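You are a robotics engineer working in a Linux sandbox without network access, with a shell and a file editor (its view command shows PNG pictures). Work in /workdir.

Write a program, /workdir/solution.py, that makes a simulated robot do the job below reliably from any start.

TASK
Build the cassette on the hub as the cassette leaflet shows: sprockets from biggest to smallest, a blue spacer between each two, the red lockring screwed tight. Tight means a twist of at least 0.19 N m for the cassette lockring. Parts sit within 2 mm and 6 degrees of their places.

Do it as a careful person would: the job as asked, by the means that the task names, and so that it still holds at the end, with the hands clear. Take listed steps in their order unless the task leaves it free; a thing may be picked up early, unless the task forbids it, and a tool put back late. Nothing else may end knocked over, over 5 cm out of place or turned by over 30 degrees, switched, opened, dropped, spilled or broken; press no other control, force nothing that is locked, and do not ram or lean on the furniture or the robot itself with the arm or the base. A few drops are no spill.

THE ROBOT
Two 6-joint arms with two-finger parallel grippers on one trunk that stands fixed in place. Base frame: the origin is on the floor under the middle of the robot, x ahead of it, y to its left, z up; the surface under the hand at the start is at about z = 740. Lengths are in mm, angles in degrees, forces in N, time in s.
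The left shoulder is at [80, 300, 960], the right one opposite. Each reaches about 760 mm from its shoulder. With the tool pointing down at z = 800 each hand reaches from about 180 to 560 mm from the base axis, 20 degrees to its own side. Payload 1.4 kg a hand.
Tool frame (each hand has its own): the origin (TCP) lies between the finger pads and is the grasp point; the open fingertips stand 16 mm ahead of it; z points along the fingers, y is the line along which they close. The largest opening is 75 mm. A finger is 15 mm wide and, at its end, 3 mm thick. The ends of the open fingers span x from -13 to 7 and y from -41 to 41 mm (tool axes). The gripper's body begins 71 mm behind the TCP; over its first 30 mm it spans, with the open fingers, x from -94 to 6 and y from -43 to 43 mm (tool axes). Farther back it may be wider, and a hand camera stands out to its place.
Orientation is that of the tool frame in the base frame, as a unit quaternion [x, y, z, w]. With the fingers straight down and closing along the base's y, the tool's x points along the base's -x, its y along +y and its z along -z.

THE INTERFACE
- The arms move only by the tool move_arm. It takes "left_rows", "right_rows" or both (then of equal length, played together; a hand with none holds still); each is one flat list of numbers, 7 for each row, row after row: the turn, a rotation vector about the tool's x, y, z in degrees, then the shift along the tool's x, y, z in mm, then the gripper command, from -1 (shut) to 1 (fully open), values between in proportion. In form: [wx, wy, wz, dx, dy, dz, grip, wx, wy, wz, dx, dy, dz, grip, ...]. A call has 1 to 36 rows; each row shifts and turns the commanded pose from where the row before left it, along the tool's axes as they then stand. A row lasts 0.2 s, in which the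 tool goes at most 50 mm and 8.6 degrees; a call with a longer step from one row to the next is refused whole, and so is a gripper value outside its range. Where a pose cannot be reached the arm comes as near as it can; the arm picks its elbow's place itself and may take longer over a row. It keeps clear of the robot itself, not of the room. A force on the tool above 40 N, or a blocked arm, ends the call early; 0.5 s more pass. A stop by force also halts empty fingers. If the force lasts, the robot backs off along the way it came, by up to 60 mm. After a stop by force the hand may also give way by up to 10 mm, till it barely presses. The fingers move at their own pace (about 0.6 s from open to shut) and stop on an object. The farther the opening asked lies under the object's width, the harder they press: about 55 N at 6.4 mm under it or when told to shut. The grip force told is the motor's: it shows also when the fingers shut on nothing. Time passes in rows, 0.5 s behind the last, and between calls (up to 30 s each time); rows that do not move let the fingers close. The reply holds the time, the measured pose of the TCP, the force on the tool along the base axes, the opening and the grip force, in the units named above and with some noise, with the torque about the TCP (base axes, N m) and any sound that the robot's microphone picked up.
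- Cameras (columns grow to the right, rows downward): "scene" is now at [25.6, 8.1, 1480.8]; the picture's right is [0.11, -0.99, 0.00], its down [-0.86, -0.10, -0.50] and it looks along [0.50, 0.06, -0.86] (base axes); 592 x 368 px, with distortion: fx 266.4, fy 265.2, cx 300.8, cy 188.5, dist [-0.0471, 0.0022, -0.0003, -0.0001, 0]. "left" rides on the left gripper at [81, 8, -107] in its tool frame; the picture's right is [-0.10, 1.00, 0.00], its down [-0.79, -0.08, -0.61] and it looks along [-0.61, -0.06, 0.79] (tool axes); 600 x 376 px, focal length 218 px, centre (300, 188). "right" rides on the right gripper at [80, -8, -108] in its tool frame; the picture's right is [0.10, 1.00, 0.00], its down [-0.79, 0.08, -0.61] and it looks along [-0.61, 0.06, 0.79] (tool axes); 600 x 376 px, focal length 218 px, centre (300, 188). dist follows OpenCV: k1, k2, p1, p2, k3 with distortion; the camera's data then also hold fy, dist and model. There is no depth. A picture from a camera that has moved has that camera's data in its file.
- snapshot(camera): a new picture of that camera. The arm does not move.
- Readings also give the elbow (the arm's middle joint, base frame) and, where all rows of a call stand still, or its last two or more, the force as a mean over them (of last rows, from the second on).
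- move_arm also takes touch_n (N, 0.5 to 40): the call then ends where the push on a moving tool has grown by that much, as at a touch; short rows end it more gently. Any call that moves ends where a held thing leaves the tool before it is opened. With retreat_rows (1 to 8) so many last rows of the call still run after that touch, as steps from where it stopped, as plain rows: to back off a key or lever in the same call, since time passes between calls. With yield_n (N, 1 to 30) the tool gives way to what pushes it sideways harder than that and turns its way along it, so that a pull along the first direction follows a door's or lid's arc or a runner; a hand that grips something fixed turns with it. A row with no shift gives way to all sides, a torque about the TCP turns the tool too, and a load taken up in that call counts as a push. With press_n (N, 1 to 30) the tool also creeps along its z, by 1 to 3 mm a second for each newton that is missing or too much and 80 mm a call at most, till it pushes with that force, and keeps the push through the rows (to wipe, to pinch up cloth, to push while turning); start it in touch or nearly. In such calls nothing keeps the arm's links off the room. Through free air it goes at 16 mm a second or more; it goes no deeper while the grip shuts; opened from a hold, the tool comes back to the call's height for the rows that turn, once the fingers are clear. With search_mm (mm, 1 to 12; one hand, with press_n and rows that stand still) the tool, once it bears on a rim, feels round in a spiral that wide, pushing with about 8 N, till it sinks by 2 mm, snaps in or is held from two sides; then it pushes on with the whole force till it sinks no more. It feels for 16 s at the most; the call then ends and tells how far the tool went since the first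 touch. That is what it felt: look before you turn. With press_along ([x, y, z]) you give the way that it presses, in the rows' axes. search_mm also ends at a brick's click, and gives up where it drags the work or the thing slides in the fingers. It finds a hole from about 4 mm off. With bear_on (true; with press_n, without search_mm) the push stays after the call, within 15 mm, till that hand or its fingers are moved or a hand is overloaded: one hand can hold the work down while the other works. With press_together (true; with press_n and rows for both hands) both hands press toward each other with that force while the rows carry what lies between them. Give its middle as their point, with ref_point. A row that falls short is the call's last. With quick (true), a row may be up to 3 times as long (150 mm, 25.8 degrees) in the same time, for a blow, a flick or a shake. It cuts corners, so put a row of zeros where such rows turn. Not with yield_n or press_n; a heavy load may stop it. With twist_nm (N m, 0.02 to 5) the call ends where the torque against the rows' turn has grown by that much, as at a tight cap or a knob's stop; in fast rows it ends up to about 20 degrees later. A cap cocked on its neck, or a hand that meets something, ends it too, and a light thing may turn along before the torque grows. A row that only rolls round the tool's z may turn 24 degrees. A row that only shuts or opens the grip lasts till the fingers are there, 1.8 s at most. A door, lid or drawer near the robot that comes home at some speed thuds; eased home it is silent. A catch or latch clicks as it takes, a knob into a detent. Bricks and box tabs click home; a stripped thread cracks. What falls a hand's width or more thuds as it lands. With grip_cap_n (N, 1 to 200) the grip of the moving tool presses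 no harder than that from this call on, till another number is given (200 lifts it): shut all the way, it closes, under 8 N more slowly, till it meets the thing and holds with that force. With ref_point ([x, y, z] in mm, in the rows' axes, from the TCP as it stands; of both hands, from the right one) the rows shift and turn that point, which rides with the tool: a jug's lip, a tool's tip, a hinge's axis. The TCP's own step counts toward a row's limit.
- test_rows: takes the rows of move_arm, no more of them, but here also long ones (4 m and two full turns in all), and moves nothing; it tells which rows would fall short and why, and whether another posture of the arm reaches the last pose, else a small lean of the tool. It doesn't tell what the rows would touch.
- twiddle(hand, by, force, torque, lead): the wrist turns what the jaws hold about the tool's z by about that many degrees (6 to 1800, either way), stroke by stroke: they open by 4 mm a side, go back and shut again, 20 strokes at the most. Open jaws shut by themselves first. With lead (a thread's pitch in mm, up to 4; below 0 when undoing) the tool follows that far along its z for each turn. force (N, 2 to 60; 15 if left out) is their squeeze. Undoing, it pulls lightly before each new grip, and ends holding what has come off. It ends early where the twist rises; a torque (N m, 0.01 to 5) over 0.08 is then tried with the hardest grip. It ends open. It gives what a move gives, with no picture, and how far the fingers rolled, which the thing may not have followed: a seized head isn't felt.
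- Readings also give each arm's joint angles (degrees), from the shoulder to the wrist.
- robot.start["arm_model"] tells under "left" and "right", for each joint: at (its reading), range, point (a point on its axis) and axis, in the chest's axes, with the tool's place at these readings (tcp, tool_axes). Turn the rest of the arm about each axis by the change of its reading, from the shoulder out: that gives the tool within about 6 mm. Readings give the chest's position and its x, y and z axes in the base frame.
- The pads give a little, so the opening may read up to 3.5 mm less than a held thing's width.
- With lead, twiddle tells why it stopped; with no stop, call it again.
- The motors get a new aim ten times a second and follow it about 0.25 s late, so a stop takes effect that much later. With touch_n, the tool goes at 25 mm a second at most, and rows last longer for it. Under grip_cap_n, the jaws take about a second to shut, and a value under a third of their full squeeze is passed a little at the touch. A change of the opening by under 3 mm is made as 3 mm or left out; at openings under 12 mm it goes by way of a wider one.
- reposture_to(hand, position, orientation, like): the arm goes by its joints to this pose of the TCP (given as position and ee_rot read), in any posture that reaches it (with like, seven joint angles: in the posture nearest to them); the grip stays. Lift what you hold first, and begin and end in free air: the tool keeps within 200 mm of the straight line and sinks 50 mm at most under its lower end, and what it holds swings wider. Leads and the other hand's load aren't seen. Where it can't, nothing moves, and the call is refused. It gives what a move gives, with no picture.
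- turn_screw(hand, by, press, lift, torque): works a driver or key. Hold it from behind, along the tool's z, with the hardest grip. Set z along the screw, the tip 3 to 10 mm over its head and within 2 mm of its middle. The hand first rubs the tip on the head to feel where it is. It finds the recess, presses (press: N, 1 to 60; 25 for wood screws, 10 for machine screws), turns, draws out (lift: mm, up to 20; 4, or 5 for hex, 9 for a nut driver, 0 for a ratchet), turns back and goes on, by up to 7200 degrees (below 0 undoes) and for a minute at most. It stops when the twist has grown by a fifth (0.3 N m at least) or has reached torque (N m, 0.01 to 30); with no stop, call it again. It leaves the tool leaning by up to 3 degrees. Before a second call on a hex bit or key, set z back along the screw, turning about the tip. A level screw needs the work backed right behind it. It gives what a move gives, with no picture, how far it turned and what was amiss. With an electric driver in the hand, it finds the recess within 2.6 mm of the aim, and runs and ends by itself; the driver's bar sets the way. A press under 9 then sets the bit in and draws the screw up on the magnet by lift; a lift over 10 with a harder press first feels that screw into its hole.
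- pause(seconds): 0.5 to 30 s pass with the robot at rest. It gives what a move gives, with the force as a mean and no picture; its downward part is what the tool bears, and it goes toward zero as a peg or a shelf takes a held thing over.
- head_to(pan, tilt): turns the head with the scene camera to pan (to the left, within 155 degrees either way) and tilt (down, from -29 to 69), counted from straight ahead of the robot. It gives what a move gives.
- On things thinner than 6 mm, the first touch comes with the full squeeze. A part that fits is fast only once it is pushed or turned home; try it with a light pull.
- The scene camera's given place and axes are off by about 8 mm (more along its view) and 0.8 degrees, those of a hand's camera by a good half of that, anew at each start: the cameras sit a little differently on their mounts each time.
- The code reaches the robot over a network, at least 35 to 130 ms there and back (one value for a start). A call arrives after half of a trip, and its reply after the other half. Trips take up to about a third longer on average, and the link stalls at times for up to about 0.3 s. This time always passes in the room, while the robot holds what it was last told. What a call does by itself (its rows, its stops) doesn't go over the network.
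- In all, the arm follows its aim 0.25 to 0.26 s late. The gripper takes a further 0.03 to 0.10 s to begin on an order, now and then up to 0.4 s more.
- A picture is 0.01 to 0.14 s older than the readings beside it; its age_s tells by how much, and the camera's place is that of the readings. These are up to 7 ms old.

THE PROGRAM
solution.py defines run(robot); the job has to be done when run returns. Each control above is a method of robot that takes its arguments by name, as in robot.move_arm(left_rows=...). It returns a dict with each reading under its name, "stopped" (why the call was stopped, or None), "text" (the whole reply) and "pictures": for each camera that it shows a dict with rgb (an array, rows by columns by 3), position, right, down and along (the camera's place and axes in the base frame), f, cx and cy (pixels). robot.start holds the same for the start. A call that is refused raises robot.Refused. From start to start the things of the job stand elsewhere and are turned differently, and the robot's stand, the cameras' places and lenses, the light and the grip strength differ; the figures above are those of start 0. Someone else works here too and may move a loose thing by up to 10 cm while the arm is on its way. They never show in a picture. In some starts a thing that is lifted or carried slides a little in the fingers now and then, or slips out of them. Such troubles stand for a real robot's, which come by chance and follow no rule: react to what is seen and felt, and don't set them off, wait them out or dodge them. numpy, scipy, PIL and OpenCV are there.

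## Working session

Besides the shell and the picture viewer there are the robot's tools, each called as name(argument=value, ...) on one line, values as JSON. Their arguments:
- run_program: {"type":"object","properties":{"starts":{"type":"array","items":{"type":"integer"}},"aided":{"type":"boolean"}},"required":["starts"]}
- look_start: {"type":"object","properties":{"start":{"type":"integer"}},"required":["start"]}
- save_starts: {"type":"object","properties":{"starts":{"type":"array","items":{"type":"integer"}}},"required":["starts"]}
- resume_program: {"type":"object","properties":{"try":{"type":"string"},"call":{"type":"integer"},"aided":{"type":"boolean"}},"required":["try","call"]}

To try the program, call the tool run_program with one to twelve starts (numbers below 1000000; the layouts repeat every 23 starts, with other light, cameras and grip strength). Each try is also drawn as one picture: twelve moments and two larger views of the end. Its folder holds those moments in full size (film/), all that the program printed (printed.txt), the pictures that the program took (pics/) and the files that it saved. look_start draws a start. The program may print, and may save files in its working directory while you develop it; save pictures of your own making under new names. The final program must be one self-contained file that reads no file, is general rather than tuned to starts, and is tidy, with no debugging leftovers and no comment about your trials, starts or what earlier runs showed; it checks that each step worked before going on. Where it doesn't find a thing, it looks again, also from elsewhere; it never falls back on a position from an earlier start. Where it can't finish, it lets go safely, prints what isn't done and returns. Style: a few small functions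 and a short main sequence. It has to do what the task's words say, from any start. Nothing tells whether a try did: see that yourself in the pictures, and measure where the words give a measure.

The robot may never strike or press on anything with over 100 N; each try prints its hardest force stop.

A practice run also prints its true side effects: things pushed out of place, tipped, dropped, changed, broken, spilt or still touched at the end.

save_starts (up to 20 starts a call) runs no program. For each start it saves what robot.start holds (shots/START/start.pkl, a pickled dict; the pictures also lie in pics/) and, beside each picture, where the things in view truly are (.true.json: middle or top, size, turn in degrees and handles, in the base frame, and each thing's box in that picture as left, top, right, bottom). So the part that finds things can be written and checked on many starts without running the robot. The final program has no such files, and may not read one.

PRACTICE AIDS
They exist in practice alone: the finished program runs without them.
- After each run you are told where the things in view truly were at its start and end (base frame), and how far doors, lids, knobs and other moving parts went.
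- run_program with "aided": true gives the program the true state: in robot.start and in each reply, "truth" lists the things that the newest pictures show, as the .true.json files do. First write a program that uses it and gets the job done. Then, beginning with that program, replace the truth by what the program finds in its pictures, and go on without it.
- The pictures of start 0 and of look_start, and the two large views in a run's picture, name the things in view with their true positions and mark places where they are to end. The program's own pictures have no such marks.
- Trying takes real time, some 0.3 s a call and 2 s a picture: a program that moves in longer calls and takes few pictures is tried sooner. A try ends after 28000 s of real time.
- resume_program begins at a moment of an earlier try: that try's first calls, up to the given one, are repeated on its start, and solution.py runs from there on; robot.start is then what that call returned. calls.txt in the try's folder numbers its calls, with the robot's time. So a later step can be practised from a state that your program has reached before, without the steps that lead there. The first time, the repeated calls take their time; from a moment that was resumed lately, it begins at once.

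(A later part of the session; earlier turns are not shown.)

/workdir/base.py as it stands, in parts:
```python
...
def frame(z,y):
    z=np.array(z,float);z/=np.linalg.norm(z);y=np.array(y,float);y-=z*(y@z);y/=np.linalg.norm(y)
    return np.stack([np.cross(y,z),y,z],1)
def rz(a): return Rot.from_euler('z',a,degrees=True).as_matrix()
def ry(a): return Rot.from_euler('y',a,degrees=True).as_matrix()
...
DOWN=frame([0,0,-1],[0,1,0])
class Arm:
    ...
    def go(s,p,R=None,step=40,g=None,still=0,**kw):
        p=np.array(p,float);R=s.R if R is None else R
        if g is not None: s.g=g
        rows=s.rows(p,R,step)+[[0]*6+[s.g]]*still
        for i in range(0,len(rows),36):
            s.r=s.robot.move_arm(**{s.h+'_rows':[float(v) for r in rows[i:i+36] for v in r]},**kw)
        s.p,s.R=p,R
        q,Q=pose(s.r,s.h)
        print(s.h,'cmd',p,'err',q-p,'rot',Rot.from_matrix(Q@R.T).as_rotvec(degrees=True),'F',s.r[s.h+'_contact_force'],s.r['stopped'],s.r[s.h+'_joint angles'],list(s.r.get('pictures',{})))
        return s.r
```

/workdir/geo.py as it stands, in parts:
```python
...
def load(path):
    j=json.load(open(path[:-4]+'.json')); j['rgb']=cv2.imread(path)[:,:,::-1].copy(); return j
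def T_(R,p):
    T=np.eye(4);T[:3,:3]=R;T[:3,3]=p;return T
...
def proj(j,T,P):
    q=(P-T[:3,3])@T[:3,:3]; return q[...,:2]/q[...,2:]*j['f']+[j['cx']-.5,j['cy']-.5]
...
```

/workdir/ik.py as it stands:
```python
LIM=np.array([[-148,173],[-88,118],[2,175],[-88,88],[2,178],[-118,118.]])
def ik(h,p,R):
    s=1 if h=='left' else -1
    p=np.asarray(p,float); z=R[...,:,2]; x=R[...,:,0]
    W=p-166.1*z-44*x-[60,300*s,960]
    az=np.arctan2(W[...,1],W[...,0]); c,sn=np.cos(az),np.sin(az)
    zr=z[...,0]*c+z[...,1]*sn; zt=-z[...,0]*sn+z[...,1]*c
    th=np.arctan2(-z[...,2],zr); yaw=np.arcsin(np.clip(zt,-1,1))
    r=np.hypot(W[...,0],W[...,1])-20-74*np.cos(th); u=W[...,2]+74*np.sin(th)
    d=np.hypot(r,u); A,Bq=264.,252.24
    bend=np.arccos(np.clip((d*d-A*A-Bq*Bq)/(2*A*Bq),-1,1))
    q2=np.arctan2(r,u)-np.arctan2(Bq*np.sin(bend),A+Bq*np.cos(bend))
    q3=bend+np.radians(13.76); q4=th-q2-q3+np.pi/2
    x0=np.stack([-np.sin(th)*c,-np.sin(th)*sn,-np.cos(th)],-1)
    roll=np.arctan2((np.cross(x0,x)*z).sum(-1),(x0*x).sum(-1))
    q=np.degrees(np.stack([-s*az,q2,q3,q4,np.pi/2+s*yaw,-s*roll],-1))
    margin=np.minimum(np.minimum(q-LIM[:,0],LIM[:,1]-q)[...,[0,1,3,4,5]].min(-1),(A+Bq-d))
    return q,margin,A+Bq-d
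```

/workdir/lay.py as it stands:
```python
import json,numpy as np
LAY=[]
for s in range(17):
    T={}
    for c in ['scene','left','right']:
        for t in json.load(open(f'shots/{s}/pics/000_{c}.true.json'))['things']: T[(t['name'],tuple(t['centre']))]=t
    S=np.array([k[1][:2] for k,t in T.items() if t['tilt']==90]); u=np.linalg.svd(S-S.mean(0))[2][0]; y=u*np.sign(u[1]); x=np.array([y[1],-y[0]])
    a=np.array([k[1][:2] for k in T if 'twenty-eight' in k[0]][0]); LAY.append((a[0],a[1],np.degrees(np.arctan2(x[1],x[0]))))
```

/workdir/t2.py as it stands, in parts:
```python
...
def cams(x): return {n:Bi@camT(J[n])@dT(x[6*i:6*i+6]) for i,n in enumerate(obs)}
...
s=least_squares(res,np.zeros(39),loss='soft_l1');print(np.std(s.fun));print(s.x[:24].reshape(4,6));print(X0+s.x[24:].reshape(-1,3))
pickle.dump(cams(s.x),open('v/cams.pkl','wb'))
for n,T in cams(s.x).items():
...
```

```bash
cd /workdir
cat > e3.py <<'E'
def run(robot):
    T={t['name']:np.array(t['centre']) for t in robot.start['truth']}
    a=T['twenty-eight tooth sprocket'];y=a-T['twenty-one tooth sprocket'];yaw=np.degrees(np.arctan2(-y[0],y[1]))
    Rb=rz(yaw);o=np.array([a[0],a[1],0])
    log=[]
    def go(A,p,az,tilt,snap=True,R=None):
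        p=o+Rb@np.array(p,float);R=Rb@rz(az)@DOWN@ry(-tilt) if R is None else Rb@R
        q,m,d=ik(A.h,p,R)
        if m<3: print('skip',p,m);return
        A.go(p,R,still=2,step=30)
        if snap: r=robot.snapshot(camera=A.h); log.append((A.h,dict(r)))
    for h,s in (('left',1),('right',-1)):
        A=Arm(robot,h); home=(A.p.copy(),A.R.copy())
        go(A,[-200,-114+s*250,960],0,15)
        for p,az,t in [([-125,-114+s*10,935],-s*35,25),([-135,-114+s*5,935],s*5,25),([-125,-114+s*10,935],-s*85,25),([-110,-114+s*0,925],-s*60,40),([-165,-114+s*40,935],-s*35,15),([-165,-114+s*150,935],-s*35,15)]: go(A,p,az,t)
        if h=='left':
            L=[([-114,85,850],0,15),([-114,85,800],0,20),([-114,10,800],-20,20),([-114,174,800],0,20),([-114,266,800],0,20),([-114,266,800],-50,20),([-160,200,800],30,15),([-100,240,830],0,40),([-70,245,830],0,45),([-70,126,820],0,45),([-70,10,830],0,45),([-120,126,930],0,15)]
        else:
            L=[([-151,-320,850],0,15),([-151,-250,800],20,20),([-151,-320,800],0,20),([-151,-395,800],0,20),([-151,-470,800],0,20),([-151,-400,800],50,20),([-160,-400,800],-30,15),([-76,-470,800],0,30),([-70,-459,830],0,45),([-70,-336,820],0,45),([-70,-225,830],10,45),([-120,-330,930],0,15)]
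        for p,az,t in L: go(A,p,az,t)
        for sg in (1,-1):
            go(A,[-60,126 if s>0 else -336,900],0,0,R=ry(-15)@frame([0,0,-1],[sg,0,0]))
            go(A,[-120,126 if s>0 else -336,900],0,15,False)
        for g in (0.3,-.3,-1,1):
            A.go(A.p,g=g,still=5); log.append((h,dict(robot.snapshot(camera=h))))
        A.go(*home)
    pickle.dump((log,o,yaw),open('log.pkl','wb'))
E
cat base.py ik.py e3.py > solution.py
```

```text
(no output)
```

run_program(starts=[0,4,6], aided=true)

```text
start 0: the program ran to its end; ended at 131 s after 106 calls; force stops 0; side effects: none; picture: runs/006_start0/film.png
truly, at the start (base frame, mm): twenty-eight tooth sprocket middle [548.0, 152.0, 811.0], turned -85.0 degrees; cassette spacer middle [494.0, -98.0, 763.0], turned -85.0 degrees; twenty-five tooth sprocket middle [527.0, 400.0, 805.0], turned -85.0 degrees; cassette spacer middle [500.0, -173.0, 763.0], turned -85.0 degrees; twenty-three tooth sprocket middle [588.0, -305.0, 801.0], turned -85.0 degrees; cassette spacer middle [506.0, -247.0, 763.0], turned -85.0 degrees; twenty-one tooth sprocket middle [567.0, -65.0, 797.0], turned -85.0 degrees; cassette spacer middle [513.0, -322.0, 763.0], turned -85.0 degrees; nineteen tooth sprocket middle [537.0, 278.0, 793.0], turned -85.0 degrees; cassette spacer middle [419.0, -104.0, 763.0], turned -85.0 degrees; seventeen tooth sprocket middle [577.0, -182.0, 789.0], turned -85.0 degrees; cassette spacer middle [425.0, -179.0, 763.0], turned -85.0 degrees; fifteen tooth sprocket middle [420.0, 316.0, 763.0], turned 20.0 degrees; cassette spacer middle [432.0, -254.0, 763.0], turned -85.0 degrees; fourteen tooth sprocket middle [412.0, 408.0, 763.0], turned 13.0 degrees; cassette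 spacer middle [438.0, -328.0, 763.0], turned -85.0 degrees
truly, at the end (base frame, mm): twenty-eight tooth sprocket middle [548.0, 152.0, 811.0], turned -85.0 degrees; cassette spacer middle [494.0, -98.0, 763.0], turned -85.0 degrees; twenty-five tooth sprocket middle [527.0, 400.0, 805.0], turned -85.0 degrees; cassette spacer middle [500.0, -173.0, 763.0], turned -85.0 degrees; twenty-three tooth sprocket middle [588.0, -305.0, 801.0], turned -85.0 degrees; cassette spacer middle [506.0, -247.0, 763.0], turned -85.0 degrees; twenty-one tooth sprocket middle [567.0, -65.0, 797.0], turned -85.0 degrees; cassette spacer middle [513.0, -322.0, 763.0], turned -85.0 degrees; nineteen tooth sprocket middle [537.0, 278.0, 793.0], turned -85.0 degrees; cassette spacer middle [419.0, -104.0, 763.0], turned -85.0 degrees; seventeen tooth sprocket middle [577.0, -182.0, 789.0], turned -85.0 degrees; cassette spacer middle [425.0, -179.0, 763.0], turned -85.0 degrees; fifteen tooth sprocket middle [420.0, 316.0, 763.0], turned 20.0 degrees; cassette spacer middle [432.0, -254.0, 763.0], turned -85.0 degrees; fourteen tooth sprocket middle [412.0, 408.0, 763.0], turned 13.0 degrees; cassette spacer middle [438.0, -328.0, 763.0], turned -85.0 degrees
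 -1.6] None [-4.8, 27.0, 0.0, 115.1, 18.5, 87.2, -9.2] []
right cmd [ 432.47 -259.65  800.  ] err [-0.57 -2.95  2.5 ] rot [-0.36 -0.66 -0.6 ] F [-3.4, -0.9, 0.6] None [4.1, 27.3, 0.0, 112.7, 26.4, 75.2, -48.7] []
right cmd [ 423.5  -260.43  800.  ] err [-1.6  -1.27  0.7 ] rot [ 0.25 -0.47  0.23] F [-4.2, -0.8, -1.4] None [6.0, 27.5, 0.0, 112.5, 26.6, 97.5, 30.0] []
right cmd [ 513.28 -322.84  800.  ] err [-1.08  0.54  2.2 ] rot [-0.4  -0.18 -0.37] F [-3.2, 0.6, 0.3] None [-3.4, 33.6, 0.0, 106.0, 10.6, 86.4, -7.2] []
right cmd [ 518.3  -311.36  830.  ] err [-0.6  -4.04 -3.6 ] rot [-0.77  0.62 -0.22] F [3.9, -1.8, -1.1] None [-3.1, 25.8, 0.0, 120.0, -9.8, 85.1, -6.2] []
right cmd [ 507.57 -188.83  820.  ] err [-1.67 -1.07  2.8 ] rot [-0.13  0.03  0.4 ] F [-4.3, -1.6, 0.8] None [15.9, 26.5, 0.0, 120.3, -11.2, 97.4, 7.3] []
right cmd [497.89 -78.25 830.  ] err [ 0.01 -0.35  4.9 ] rot [ 0.42 -0.41  0.33] F [-4.3, -3.4, 0.6] None [29.2, 30.1, 0.0, 111.0, -5.7, 99.7, 10.1] []
right cmd [ 457.24 -187.21  930.  ] err [-2.44  1.51  1.7 ] rot [-0.27 -0.66 -0.07] F [-6.1, 0.0, -1.4] None [16.3, 26.6, 0.0, 81.9, 56.3, 93.4, 10.9] []
right cmd [ 517.54 -187.95  900.  ] err [0.16 1.25 5.9 ] rot [-0.46 -0.73  0.57] F [0.0, 0.7, 1.3] None [9.1, 30.7, 0.0, 84.3, 49.3, 91.4, 93.2] []
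right cmd [ 457.76 -193.19  900.  ] err [-1.36 -0.21 -3.7 ] rot [ 0.2   0.87 -0.7 ] F [4.9, 0.5, 0.6] None [14.9, 28.8, 0.0, 86.7, 50.4, 92.3, 10.2] []
right cmd [ 517.54 -187.95  900.  ] err [-0.94 -0.45  2.8 ] rot [ 0.38 -0.28 -0.38] F [0.8, 0.3, 0.7] None [20.2, 34.4, 0.0, 79.2, 51.6, 93.8, -74.9] []
right cmd [ 457.76 -193.19  900.  ] err [-1.36  0.09 -3.2 ] rot [-0.61  0.48  0.35] F [4.5, 1.8, 0.1] None [15.3, 28.7, 0.0, 86.7, 50.4, 93.0, 9.5] []
right cmd [ 457.76 -193.19  900.  ] err [-1.36  0.09 -3.2 ] rot [-0.61  0.48  0.35] F [1.0, 0.9, -0.8] None [15.3, 28.8, 0.0, 86.7, 50.5, 93.0, 9.5] []
right cmd [ 457.76 -193.19  900.  ] err [-1.36  0.09 -3.2 ] rot [-0.61  0.48  0.35] F [1.2, 0.4, -1.0] None [15.3, 28.8, 0.0, 86.7, 50.5, 93.0, 9.5] []
right cmd [ 457.76 -193.19  900.  ] err [-1.36  0.09 -3.2 ] rot [-0.61  0.48  0.35] F [1.3, 0.1, -0.9] None [15.3, 28.8, 0.0, 86.7, 50.5, 93.0, 9.5] []
right cmd [ 457.76 -193.19  900.  ] err [-1.36  0.09 -3.2 ] rot [-0.61  0.48  0.35] F [-0.2, 0.2, -0.3] None [15.3, 28.8, 0.0, 86.7, 50.5, 93.0, 9.5] []
right cmd [ 295.2 -413.5  992.7] err [-1.8  0.8 -1.3] rot [ 0.34  0.46 -0.23] F [-2.3, 1.7, -4.4] None [-21.8, 6.4, 0.0, 95.4, 78.6, 90.8, -21.2] []

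start 4: the program ran to its end; ended at 131 s after 106 calls; force stops 0; side effects: none; picture: runs/006_start4/film.png
truly, at the start (base frame, mm): twenty-eight tooth sprocket middle [558.0, 98.0, 811.0], turned -92.0 degrees; cassette spacer middle [473.0, -144.0, 763.0], turned -92.0 degrees; twenty-five tooth sprocket middle [566.0, 346.0, 805.0], turned -92.0 degrees; cassette spacer middle [471.0, -219.0, 763.0], turned -92.0 degrees; twenty-three tooth sprocket middle [542.0, -361.0, 801.0], turned -92.0 degrees; cassette spacer middle [468.0, -294.0, 763.0], turned -92.0 degrees; twenty-one tooth sprocket middle [550.0, -120.0, 797.0], turned -92.0 degrees; cassette spacer middle [465.0, -369.0, 763.0], turned -92.0 degrees; nineteen tooth sprocket middle [562.0, 224.0, 793.0], turned -92.0 degrees; cassette spacer middle [398.0, -141.0, 763.0], turned -92.0 degrees; seventeen tooth sprocket middle [546.0, -238.0, 789.0], turned -92.0 degrees; cassette spacer middle [396.0, -216.0, 763.0], turned -92.0 degrees; fifteen tooth sprocket middle [450.0, 276.0, 763.0], turned 13.0 degrees; cassette spacer middle [393.0, -291.0, 763.0], turned -92.0 degrees; fourteen tooth sprocket middle [453.0, 368.0, 763.0], turned 6.0 degrees; cassette spacer middle [390.0, -366.0, 763.0], turned -92.0 degrees
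truly, at the end (base frame, mm): twenty-eight tooth sprocket middle [558.0, 98.0, 811.0], turned -92.0 degrees; cassette spacer middle [473.0, -144.0, 763.0], turned -92.0 degrees; twenty-five tooth sprocket middle [566.0, 346.0, 805.0], turned -92.0 degrees; cassette spacer middle [471.0, -219.0, 763.0], turned -92.0 degrees; twenty-three tooth sprocket middle [542.0, -361.0, 801.0], turned -92.0 degrees; cassette spacer middle [468.0, -294.0, 763.0], turned -92.0 degrees; twenty-one tooth sprocket middle [550.0, -120.0, 797.0], turned -92.0 degrees; cassette spacer middle [465.0, -369.0, 763.0], turned -92.0 degrees; nineteen tooth sprocket middle [562.0, 224.0, 793.0], turned -92.0 degrees; cassette spacer middle [398.0, -141.0, 763.0], turned -92.0 degrees; seventeen tooth sprocket middle [546.0, -238.0, 789.0], turned -92.0 degrees; cassette spacer middle [396.0, -216.0, 763.0], turned -92.0 degrees; fifteen tooth sprocket middle [450.0, 276.0, 763.0], turned 13.0 degrees; cassette spacer middle [393.0, -291.0, 763.0], turned -92.0 degrees; fourteen tooth sprocket middle [453.0, 368.0, 763.0], turned 6.0 degrees; cassette spacer middle [390.0, -366.0, 763.0], turned -92.0 degrees
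1.1] None [-11.5, 19.7, 0.0, 126.2, 14.7, 87.3, -8.8] []
right cmd [ 392.43 -296.19  800.  ] err [-0.03 -2.71  0.8 ] rot [-0.36 -0.53 -0.6 ] F [-3.7, -0.8, 0.9] None [-1.7, 20.1, 0.0, 124.3, 21.6, 75.4, -47.2] []
right cmd [ 383.44 -295.86  800.  ] err [-0.44  0.36  0.5 ] rot [ 0.36 -0.27  0.44] F [-3.8, 0.1, 0.9] None [0.7, 20.4, 0.0, 123.5, 23.1, 97.6, 31.5] []
right cmd [ 464.82 -368.9   800.  ] err [-3.62  2.5   1.3 ] rot [-0.4   0.21 -0.38] F [-3.6, 1.2, 1.8] None [-10.1, 26.0, 0.0, 118.8, 5.6, 86.5, -6.9] []
right cmd [ 471.21 -358.12  830.  ] err [-1.21 -2.38 -4.7 ] rot [-0.47  0.45 -0.33] F [3.7, -2.4, -1.9] None [-9.7, 18.6, 0.0, 131.6, -14.4, 85.2, -5.6] []
right cmd [ 475.73 -235.21  820.  ] err [-0.73  0.41  1.1 ] rot [ 0.19 -0.29  0.44] F [-4.0, -2.0, 0.3] None [11.6, 20.3, 0.0, 130.8, -15.7, 99.2, 9.5] []
right cmd [ 479.8  -124.28  830.  ] err [1.4  1.38 2.3 ] rot [-0.01 -0.16  0.53] F [-0.8, -0.9, 1.0] None [26.1, 24.9, 0.0, 119.8, -8.6, 102.4, 12.6] []
right cmd [ 425.98 -227.38  930.  ] err [-1.48  0.68 -2.9 ] rot [-0.61 -0.05 -0.29] F [-0.3, 1.2, -0.6] None [11.7, 18.5, 0.0, 94.3, 52.7, 94.2, 13.4] []
right cmd [ 485.72 -235.57  900.  ] err [1.08 0.67 4.5 ] rot [-0.54 -0.51  0.56] F [0.6, 0.4, 2.5] None [3.5, 22.1, 0.0, 97.4, 45.1, 91.8, 94.7] []
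right cmd [ 425.76 -233.37  900.  ] err [ 0.04  0.37 -3.3 ] rot [ 0.34  0.4  -0.4 ] F [4.8, 1.0, 0.0] None [10.2, 20.1, 0.0, 99.1, 46.5, 92.9, 12.4] []
right cmd [ 485.72 -235.57  900.  ] err [1.38 0.77 3.9 ] rot [ 0.64 -0.3  -0.35] F [0.3, 0.0, 1.9] None [15.8, 26.2, 0.0, 91.5, 47.6, 94.2, -72.2] []
right cmd [ 425.76 -233.37  900.  ] err [ 1.74  1.07 -3.5 ] rot [-0.52  0.65  0.88] F [5.4, 1.4, 0.4] None [10.7, 20.9, 0.0, 98.1, 47.0, 93.5, 11.4] []
right cmd [ 425.76 -233.37  900.  ] err [ 1.24  0.67 -3.7 ] rot [-0.57  0.65  0.41] F [5.6, 1.1, 0.3] None [10.6, 20.8, 0.0, 98.3, 47.0, 93.5, 11.7] []
right cmd [ 425.76 -233.37  900.  ] err [ 1.24  0.67 -3.8 ] rot [-0.57  0.65  0.41] F [3.8, 1.3, -0.2] None [10.6, 20.8, 0.0, 98.3, 47.0, 93.5, 11.7] []
right cmd [ 425.76 -233.37  900.  ] err [ 1.24  0.67 -3.8 ] rot [-0.57  0.76  0.41] F [2.7, 0.7, -0.3] None [10.6, 20.8, 0.0, 98.3, 47.0, 93.5, 11.7] []
right cmd [ 425.76 -233.37  900.  ] err [ 1.24  0.67 -3.8 ] rot [-0.57  0.76  0.41] F [3.3, 1.1, -0.2] None [10.6, 20.8, 0.0, 98.3, 47.0, 93.5, 11.7] []
right cmd [ 282.  -433.9  990.9] err [ 0.   0.6 -4.4] rot [ 0.35  0.68 -0.35] F [-3.3, 1.9, -3.5] None [-26.2, 6.0, 0.0, 96.9, 77.6, 90.9, -25.5] []

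start 6: the program ran to its end; ended at 132 s after 106 calls; force stops 0; side effects: none; picture: runs/006_start6/film.png
truly, at the start (base frame, mm): twenty-eight tooth sprocket middle [554.0, 53.0, 811.0], turned -96.0 degrees; cassette spacer middle [452.0, -182.0, 763.0], turned -96.0 degrees; twenty-five tooth sprocket middle [582.0, 299.0, 805.0], turned -96.0 degrees; cassette spacer middle [443.0, -256.0, 763.0], turned -96.0 degrees; twenty-three tooth sprocket middle [503.0, -403.0, 801.0], turned -96.0 degrees; cassette spacer middle [435.0, -331.0, 763.0], turned -96.0 degrees; twenty-one tooth sprocket middle [530.0, -164.0, 797.0], turned -96.0 degrees; cassette spacer middle [427.0, -405.0, 763.0], turned -96.0 degrees; nineteen tooth sprocket middle [568.0, 178.0, 793.0], turned -96.0 degrees; cassette spacer middle [377.0, -174.0, 763.0], turned -96.0 degrees; seventeen tooth sprocket middle [517.0, -281.0, 789.0], turned -96.0 degrees; cassette spacer middle [369.0, -248.0, 763.0], turned -96.0 degrees; fifteen tooth sprocket middle [460.0, 238.0, 763.0], turned 9.0 degrees; cassette spacer middle [360.0, -323.0, 763.0], turned -96.0 degrees; fourteen tooth sprocket middle [471.0, 330.0, 763.0], turned 2.0 degrees; cassette spacer middle [352.0, -397.0, 763.0], turned -96.0 degrees
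truly, at the end (base frame, mm): twenty-eight tooth sprocket middle [554.0, 53.0, 811.0], turned -96.0 degrees; cassette spacer middle [452.0, -182.0, 763.0], turned -96.0 degrees; twenty-five tooth sprocket middle [582.0, 299.0, 805.0], turned -96.0 degrees; cassette spacer middle [443.0, -256.0, 763.0], turned -96.0 degrees; twenty-three tooth sprocket middle [503.0, -403.0, 801.0], turned -96.0 degrees; cassette spacer middle [435.0, -331.0, 763.0], turned -96.0 degrees; twenty-one tooth sprocket middle [530.0, -164.0, 797.0], turned -96.0 degrees; cassette spacer middle [427.0, -405.0, 763.0], turned -96.0 degrees; nineteen tooth sprocket middle [568.0, 178.0, 793.0], turned -96.0 degrees; cassette spacer middle [377.0, -174.0, 763.0], turned -96.0 degrees; seventeen tooth sprocket middle [517.0, -281.0, 789.0], turned -96.0 degrees; cassette spacer middle [369.0, -248.0, 763.0], turned -96.0 degrees; fifteen tooth sprocket middle [460.0, 238.0, 763.0], turned 9.0 degrees; cassette spacer middle [360.0, -323.0, 763.0], turned -96.0 degrees; fourteen tooth sprocket middle [471.0, 330.0, 763.0], turned 2.0 degrees; cassette spacer middle [352.0, -397.0, 763.0], turned -96.0 degrees
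8.9, 14.1, 0.0, 133.8, 12.3, 86.2, -11.7] []
right cmd [ 359.94 -327.98  800.  ] err [-2.74 -2.82  1.  ] rot [-0.61 -0.3  -0.57] F [-3.1, 0.4, 0.5] None [-7.9, 14.4, 0.0, 132.1, 20.3, 75.1, -49.5] []
right cmd [ 351.   -326.99  800.  ] err [-0.9  -0.01  0.6 ] rot [ 0.08 -0.49  0.62] F [-3.6, -0.8, 1.2] None [-5.4, 14.7, 0.0, 131.7, 20.1, 97.3, 29.5] []
right cmd [ 426.79 -405.8   800.  ] err [-3.79  4.   -0.8 ] rot [-0.41  0.53 -0.46] F [-3.5, 1.6, 0.5] None [-16.6, 21.5, 0.0, 126.4, 2.9, 85.5, -8.9] []
right cmd [ 433.97 -395.52  830.  ] err [ 0.43 -1.18 -3.6 ] rot [-0.46  0.68  0.03] F [4.0, -1.2, -1.0] None [-16.5, 13.6, 0.0, 138.1, -15.6, 83.2, -7.7] []
right cmd [ 447.49 -273.27  820.  ] err [-4.89 -0.93 -2.5 ] rot [0.09 0.65 0.5 ] F [-3.8, -1.8, 0.7] None [6.5, 15.0, 0.0, 139.3, -18.0, 98.5, 8.9] []
right cmd [ 459.69 -162.94  830.  ] err [-1.69 -1.96  1.7 ] rot [ 0.03 -0.43  0.16] F [-3.2, -2.5, -0.4] None [22.5, 18.8, 0.0, 129.3, -12.0, 103.0, 13.4] []
right cmd [ 398.45 -261.81  930.  ] err [-2.95  1.81 -3.3 ] rot [-0.29  0.4  -0.09] F [-2.4, 0.3, -2.1] None [6.9, 11.5, 0.0, 103.3, 51.0, 93.7, 12.8] []
right cmd [ 457.43 -274.37  900.  ] err [0.67 1.37 4.4 ] rot [-0.6  -0.76  0.6 ] F [0.9, -0.2, 2.1] None [-1.8, 15.2, 0.0, 106.6, 42.4, 91.6, 93.7] []
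right cmd [ 397.79 -267.77  900.  ] err [ 2.31  0.27 -1.3 ] rot [ 0.31  0.14 -0.36] F [4.1, -0.7, -0.6] None [5.3, 13.6, 0.0, 107.3, 44.5, 92.7, 11.6] []
right cmd [ 457.43 -274.37  900.  ] err [-1.23  0.07  3.5 ] rot [ 0.59 -0.18 -0.73] F [-1.5, -0.9, 1.2] None [11.5, 19.0, 0.0, 101.7, 44.8, 94.2, -71.9] []
right cmd [ 397.79 -267.77  900.  ] err [ 0.01  1.87 -2.5 ] rot [-0.63  0.54  0.79] F [4.5, 0.1, 0.5] None [6.1, 13.6, 0.0, 107.5, 44.8, 93.5, 11.1] []
right cmd [ 397.79 -267.77  900.  ] err [ 0.11  1.47 -2.5 ] rot [-0.63  0.54  0.79] F [4.8, -0.4, 0.1] None [6.0, 13.6, 0.0, 107.5, 44.8, 93.5, 11.0] []
right cmd [ 397.79 -267.77  900.  ] err [ 0.11  1.17 -2.4 ] rot [-0.5   0.54  0.69] F [3.9, 2.0, 0.1] None [5.9, 13.6, 0.0, 107.5, 44.8, 93.5, 11.0] []
right cmd [ 397.79 -267.77  900.  ] err [ 0.11  1.27 -2.4 ] rot [-0.5   0.54  0.69] F [3.6, 0.6, 0.9] None [5.9, 13.6, 0.0, 107.5, 44.8, 93.5, 11.1] []
right cmd [ 397.79 -267.77  900.  ] err [ 0.11  1.27 -2.4 ] rot [-0.5   0.54  0.69] F [3.8, 1.5, 0.8] None [5.9, 13.6, 0.0, 107.5, 44.8, 93.5, 11.1] []
right cmd [ 272.6 -450.   992.9] err [-1.1  3.1 -3.1] rot [-0.   -0.23 -0.11] F [-5.2, 4.4, -5.1] None [-29.8, 4.4, 0.0, 97.7, 77.3, 90.3, -29.3] []
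```

```bash
cd /workdir; cat > t4.py <<'E'
from geo import *
C=pickle.load(open('v/cams.pkl','rb'))
def rect(j,T,z,x0,x1,y0,y1,s):
    X,Y=np.meshgrid(np.arange(x1,x0,-1/s),np.arange(y1,y0,-1/s),indexing='ij')
    uv=proj(j,T,np.stack([X,Y,0*X+z],-1)).astype(np.float32)
    return cv2.remap(j['rgb'][:,:,::-1],uv[...,0],uv[...,1],cv2.INTER_CUBIC)
B=T_(rz(4.96),[548,152,0]);Bi=np.linalg.inv(B)
log,o,yaw=pickle.load(open('runs/006_start0/log.pkl','rb'))
ims=[r['pictures'][h]['rgb'][::-1,::-1,::-1] for h,r in log]
print(len(log))
sel=[0,6,7,8,9,10,12,14,17,19,20,22,24,25,26,32,36,40,42,44]
ims=[cv2.putText(cv2.resize(ims[i],(350,219),interpolation=cv2.INTER_AREA),str(i),(3,14),0,.5,(0,255,255)) for i in sel]
cv2.imwrite('v/a.png',np.vstack([np.hstack(ims[i:i+4]) for i in range(0,20,4)]))
E
python3 t4.py
```

```text
50
```

View /workdir/v/a.png

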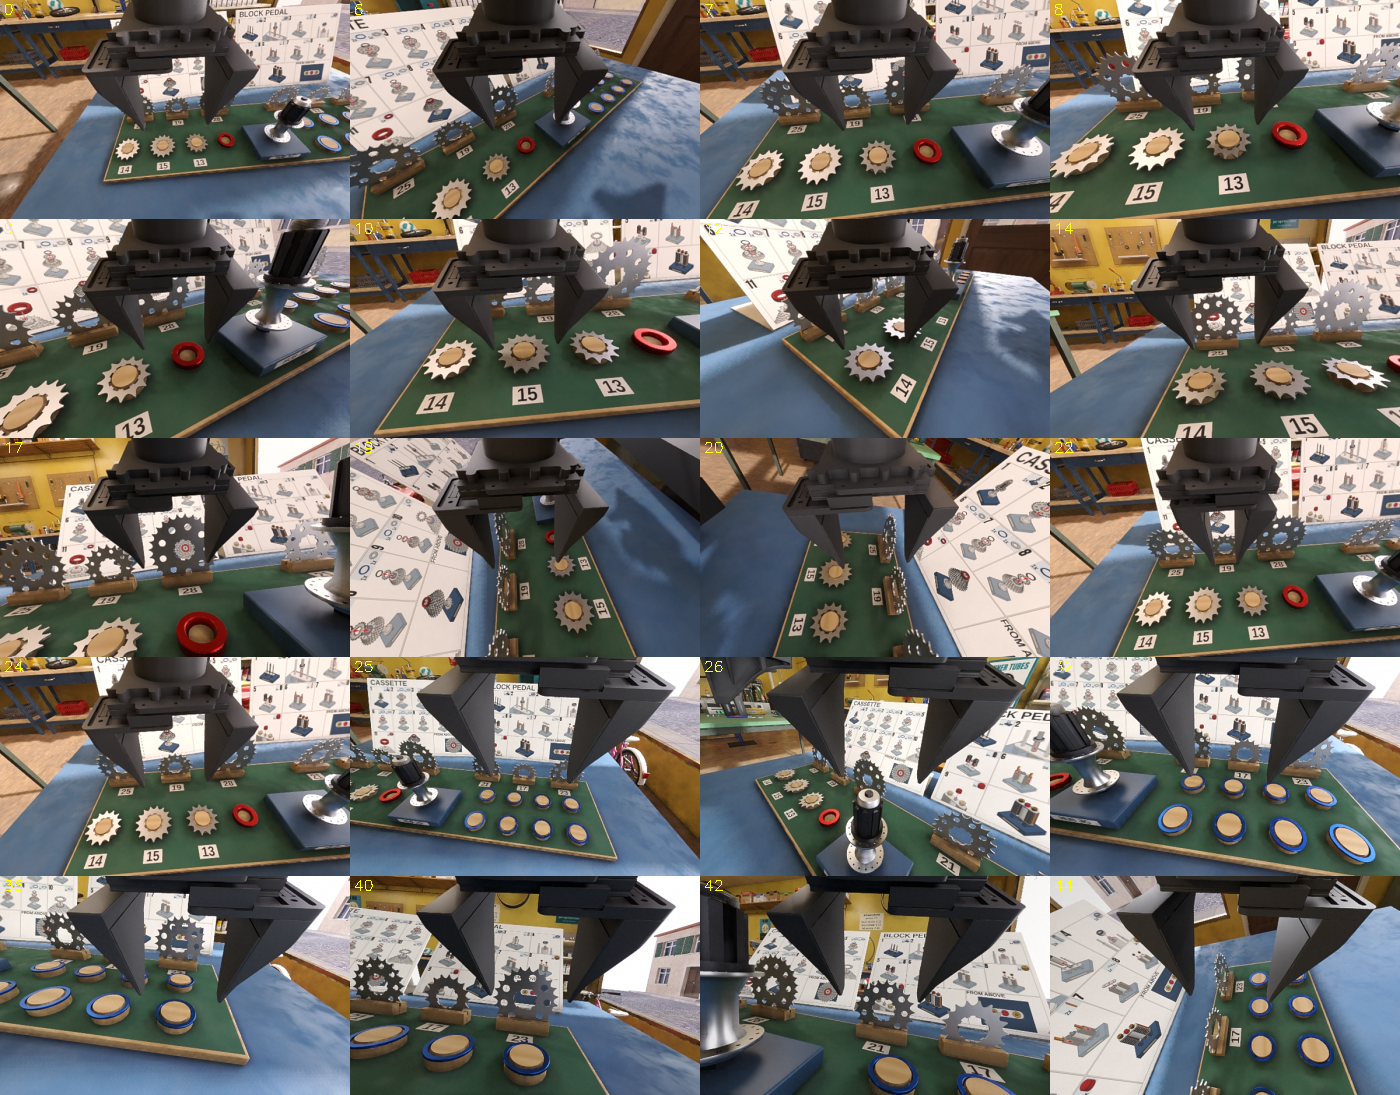

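```bash
cd /workdir; python3 - <<'E'
import cv2,numpy as np
ims=[]
for s in range(1,11):
  for h in ['left','right']:
    im=cv2.imread(f'shots/{s}/pics/000_{h}.png')[::-1,::-1]
    ims.append(cv2.putText(cv2.resize(im,(350,219),interpolation=cv2.INTER_AREA),f'{s}{h}',(3,14),0,.5,(0,255,255)))
cv2.imwrite('v/a.png',np.vstack([np.hstack(ims[i:i+4]) for i in range(0,20,4)]))
E
```

```text
(no output)
```

View /workdir/v/a.png

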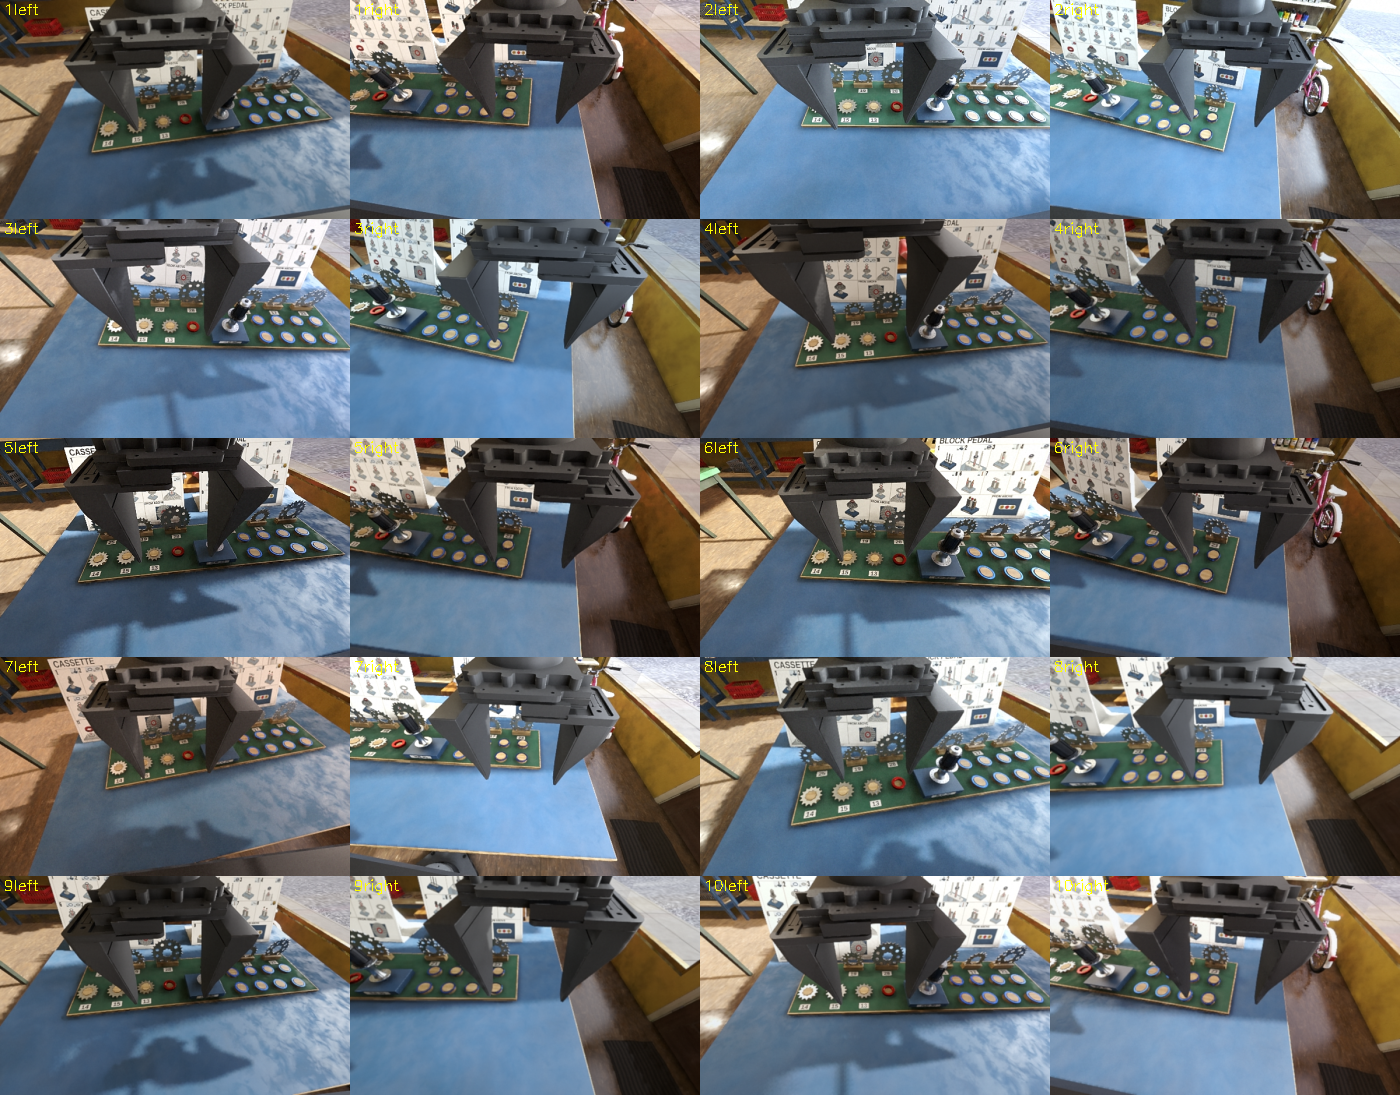

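```bash
cd /workdir
python3 - <<'E'
import cv2,numpy as np,pickle
log,o,yaw=pickle.load(open('runs/006_start0/log.pkl','rb'))
ims=[r['pictures'][h]['rgb'][:,:,::-1].astype(np.float32) for h,r in log if h=='left' and r['left_gripper_width']>74]
m=np.mean(ims,0)
m=(255*(m/255)**.6).astype(np.uint8)
c=m[140:376,140:480]
s=4
c=cv2.resize(c,None,fx=s,fy=s,interpolation=cv2.INTER_CUBIC)
for x in range(140,480,20): cv2.line(c,((x-140)*s+2,0),((x-140)*s+2,8),(0,255,255)); cv2.putText(c,str(x),((x-140)*s-10,22),0,.4,(0,255,255))
for y in range(140,376,20): cv2.line(c,(0,(y-140)*s+2),(8,(y-140)*s+2),(0,255,255)); cv2.putText(c,str(y),(10,(y-140)*s+6),0,.4,(0,255,255))
cv2.imwrite('v/a.png',c)
E
```

```text
Traceback (most recent call last):
  File "<stdin>", line 3, in <module>
KeyError: 'left_gripper_width'
```

View /workdir/v/a.png

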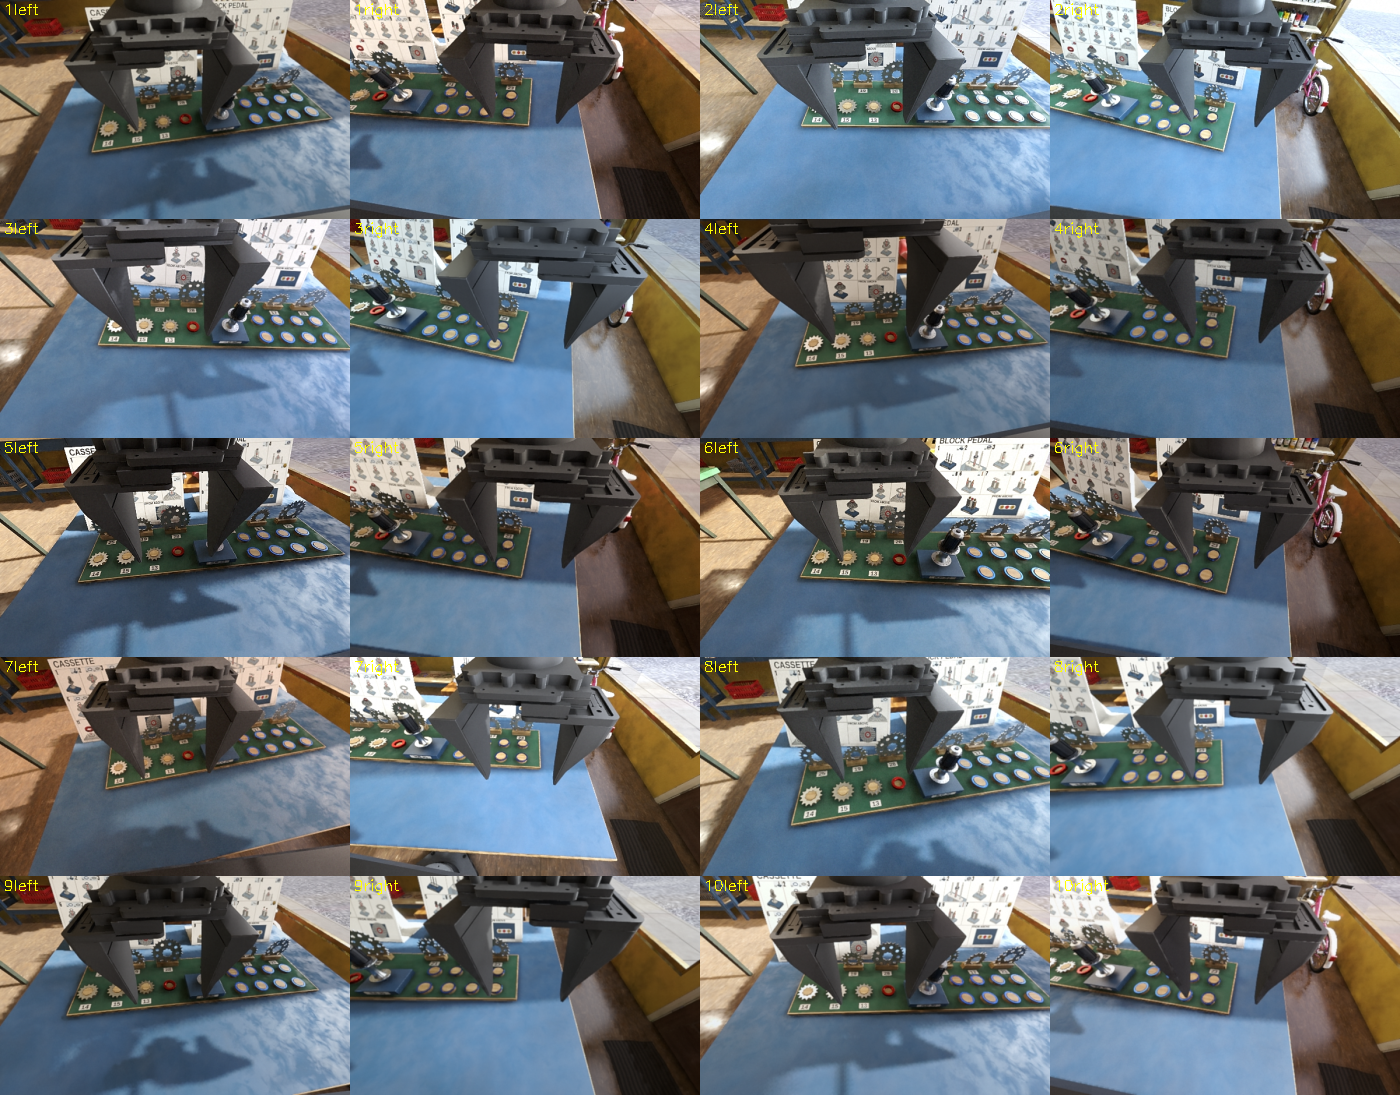

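```bash
cd /workdir; python3 - <<'E'
import cv2,numpy as np,pickle
log,o,yaw=pickle.load(open('runs/006_start0/log.pkl','rb'))
print(log[0][1].keys(), {k:v for k,v in log[0][1]['pictures']['left'].items() if k!='rgb'})
ims=[r['pictures'][h]['rgb'][:,:,::-1].astype(np.float32) for h,r in log[:21]]
m=np.mean(ims,0)
m=(255*(m/255)**.6).astype(np.uint8)
c=m[140:376,140:480]
s=4
c=cv2.resize(c,None,fx=s,fy=s,interpolation=cv2.INTER_CUBIC)
for x in range(140,480,20): cv2.line(c,((x-140)*s+2,0),((x-140)*s+2,8),(0,255,255)); cv2.putText(c,str(x),((x-140)*s-10,22),0,.4,(0,255,255))
for y in range(140,376,20): cv2.line(c,(0,(y-140)*s+2),(8,(y-140)*s+2),(0,255,255)); cv2.putText(c,str(y),(10,(y-140)*s+6),0,.4,(0,255,255))
cv2.imwrite('v/a.png',c)
E
```

```text
dict_keys(['stopped', 'text', 'taken', 'truth', 'pictures']) {'position': array([ 230.4,  270.3, 1043.2]), 'right': array([0.0134, 0.9997, 0.0199]), 'down': array([ 0.6162, -0.0239,  0.7872]), 'along': array([ 0.7875,  0.0017, -0.6164]), 'f': 217.6, 'cx': 300.0, 'cy': 188.0, 'age_s': 0.028}
```

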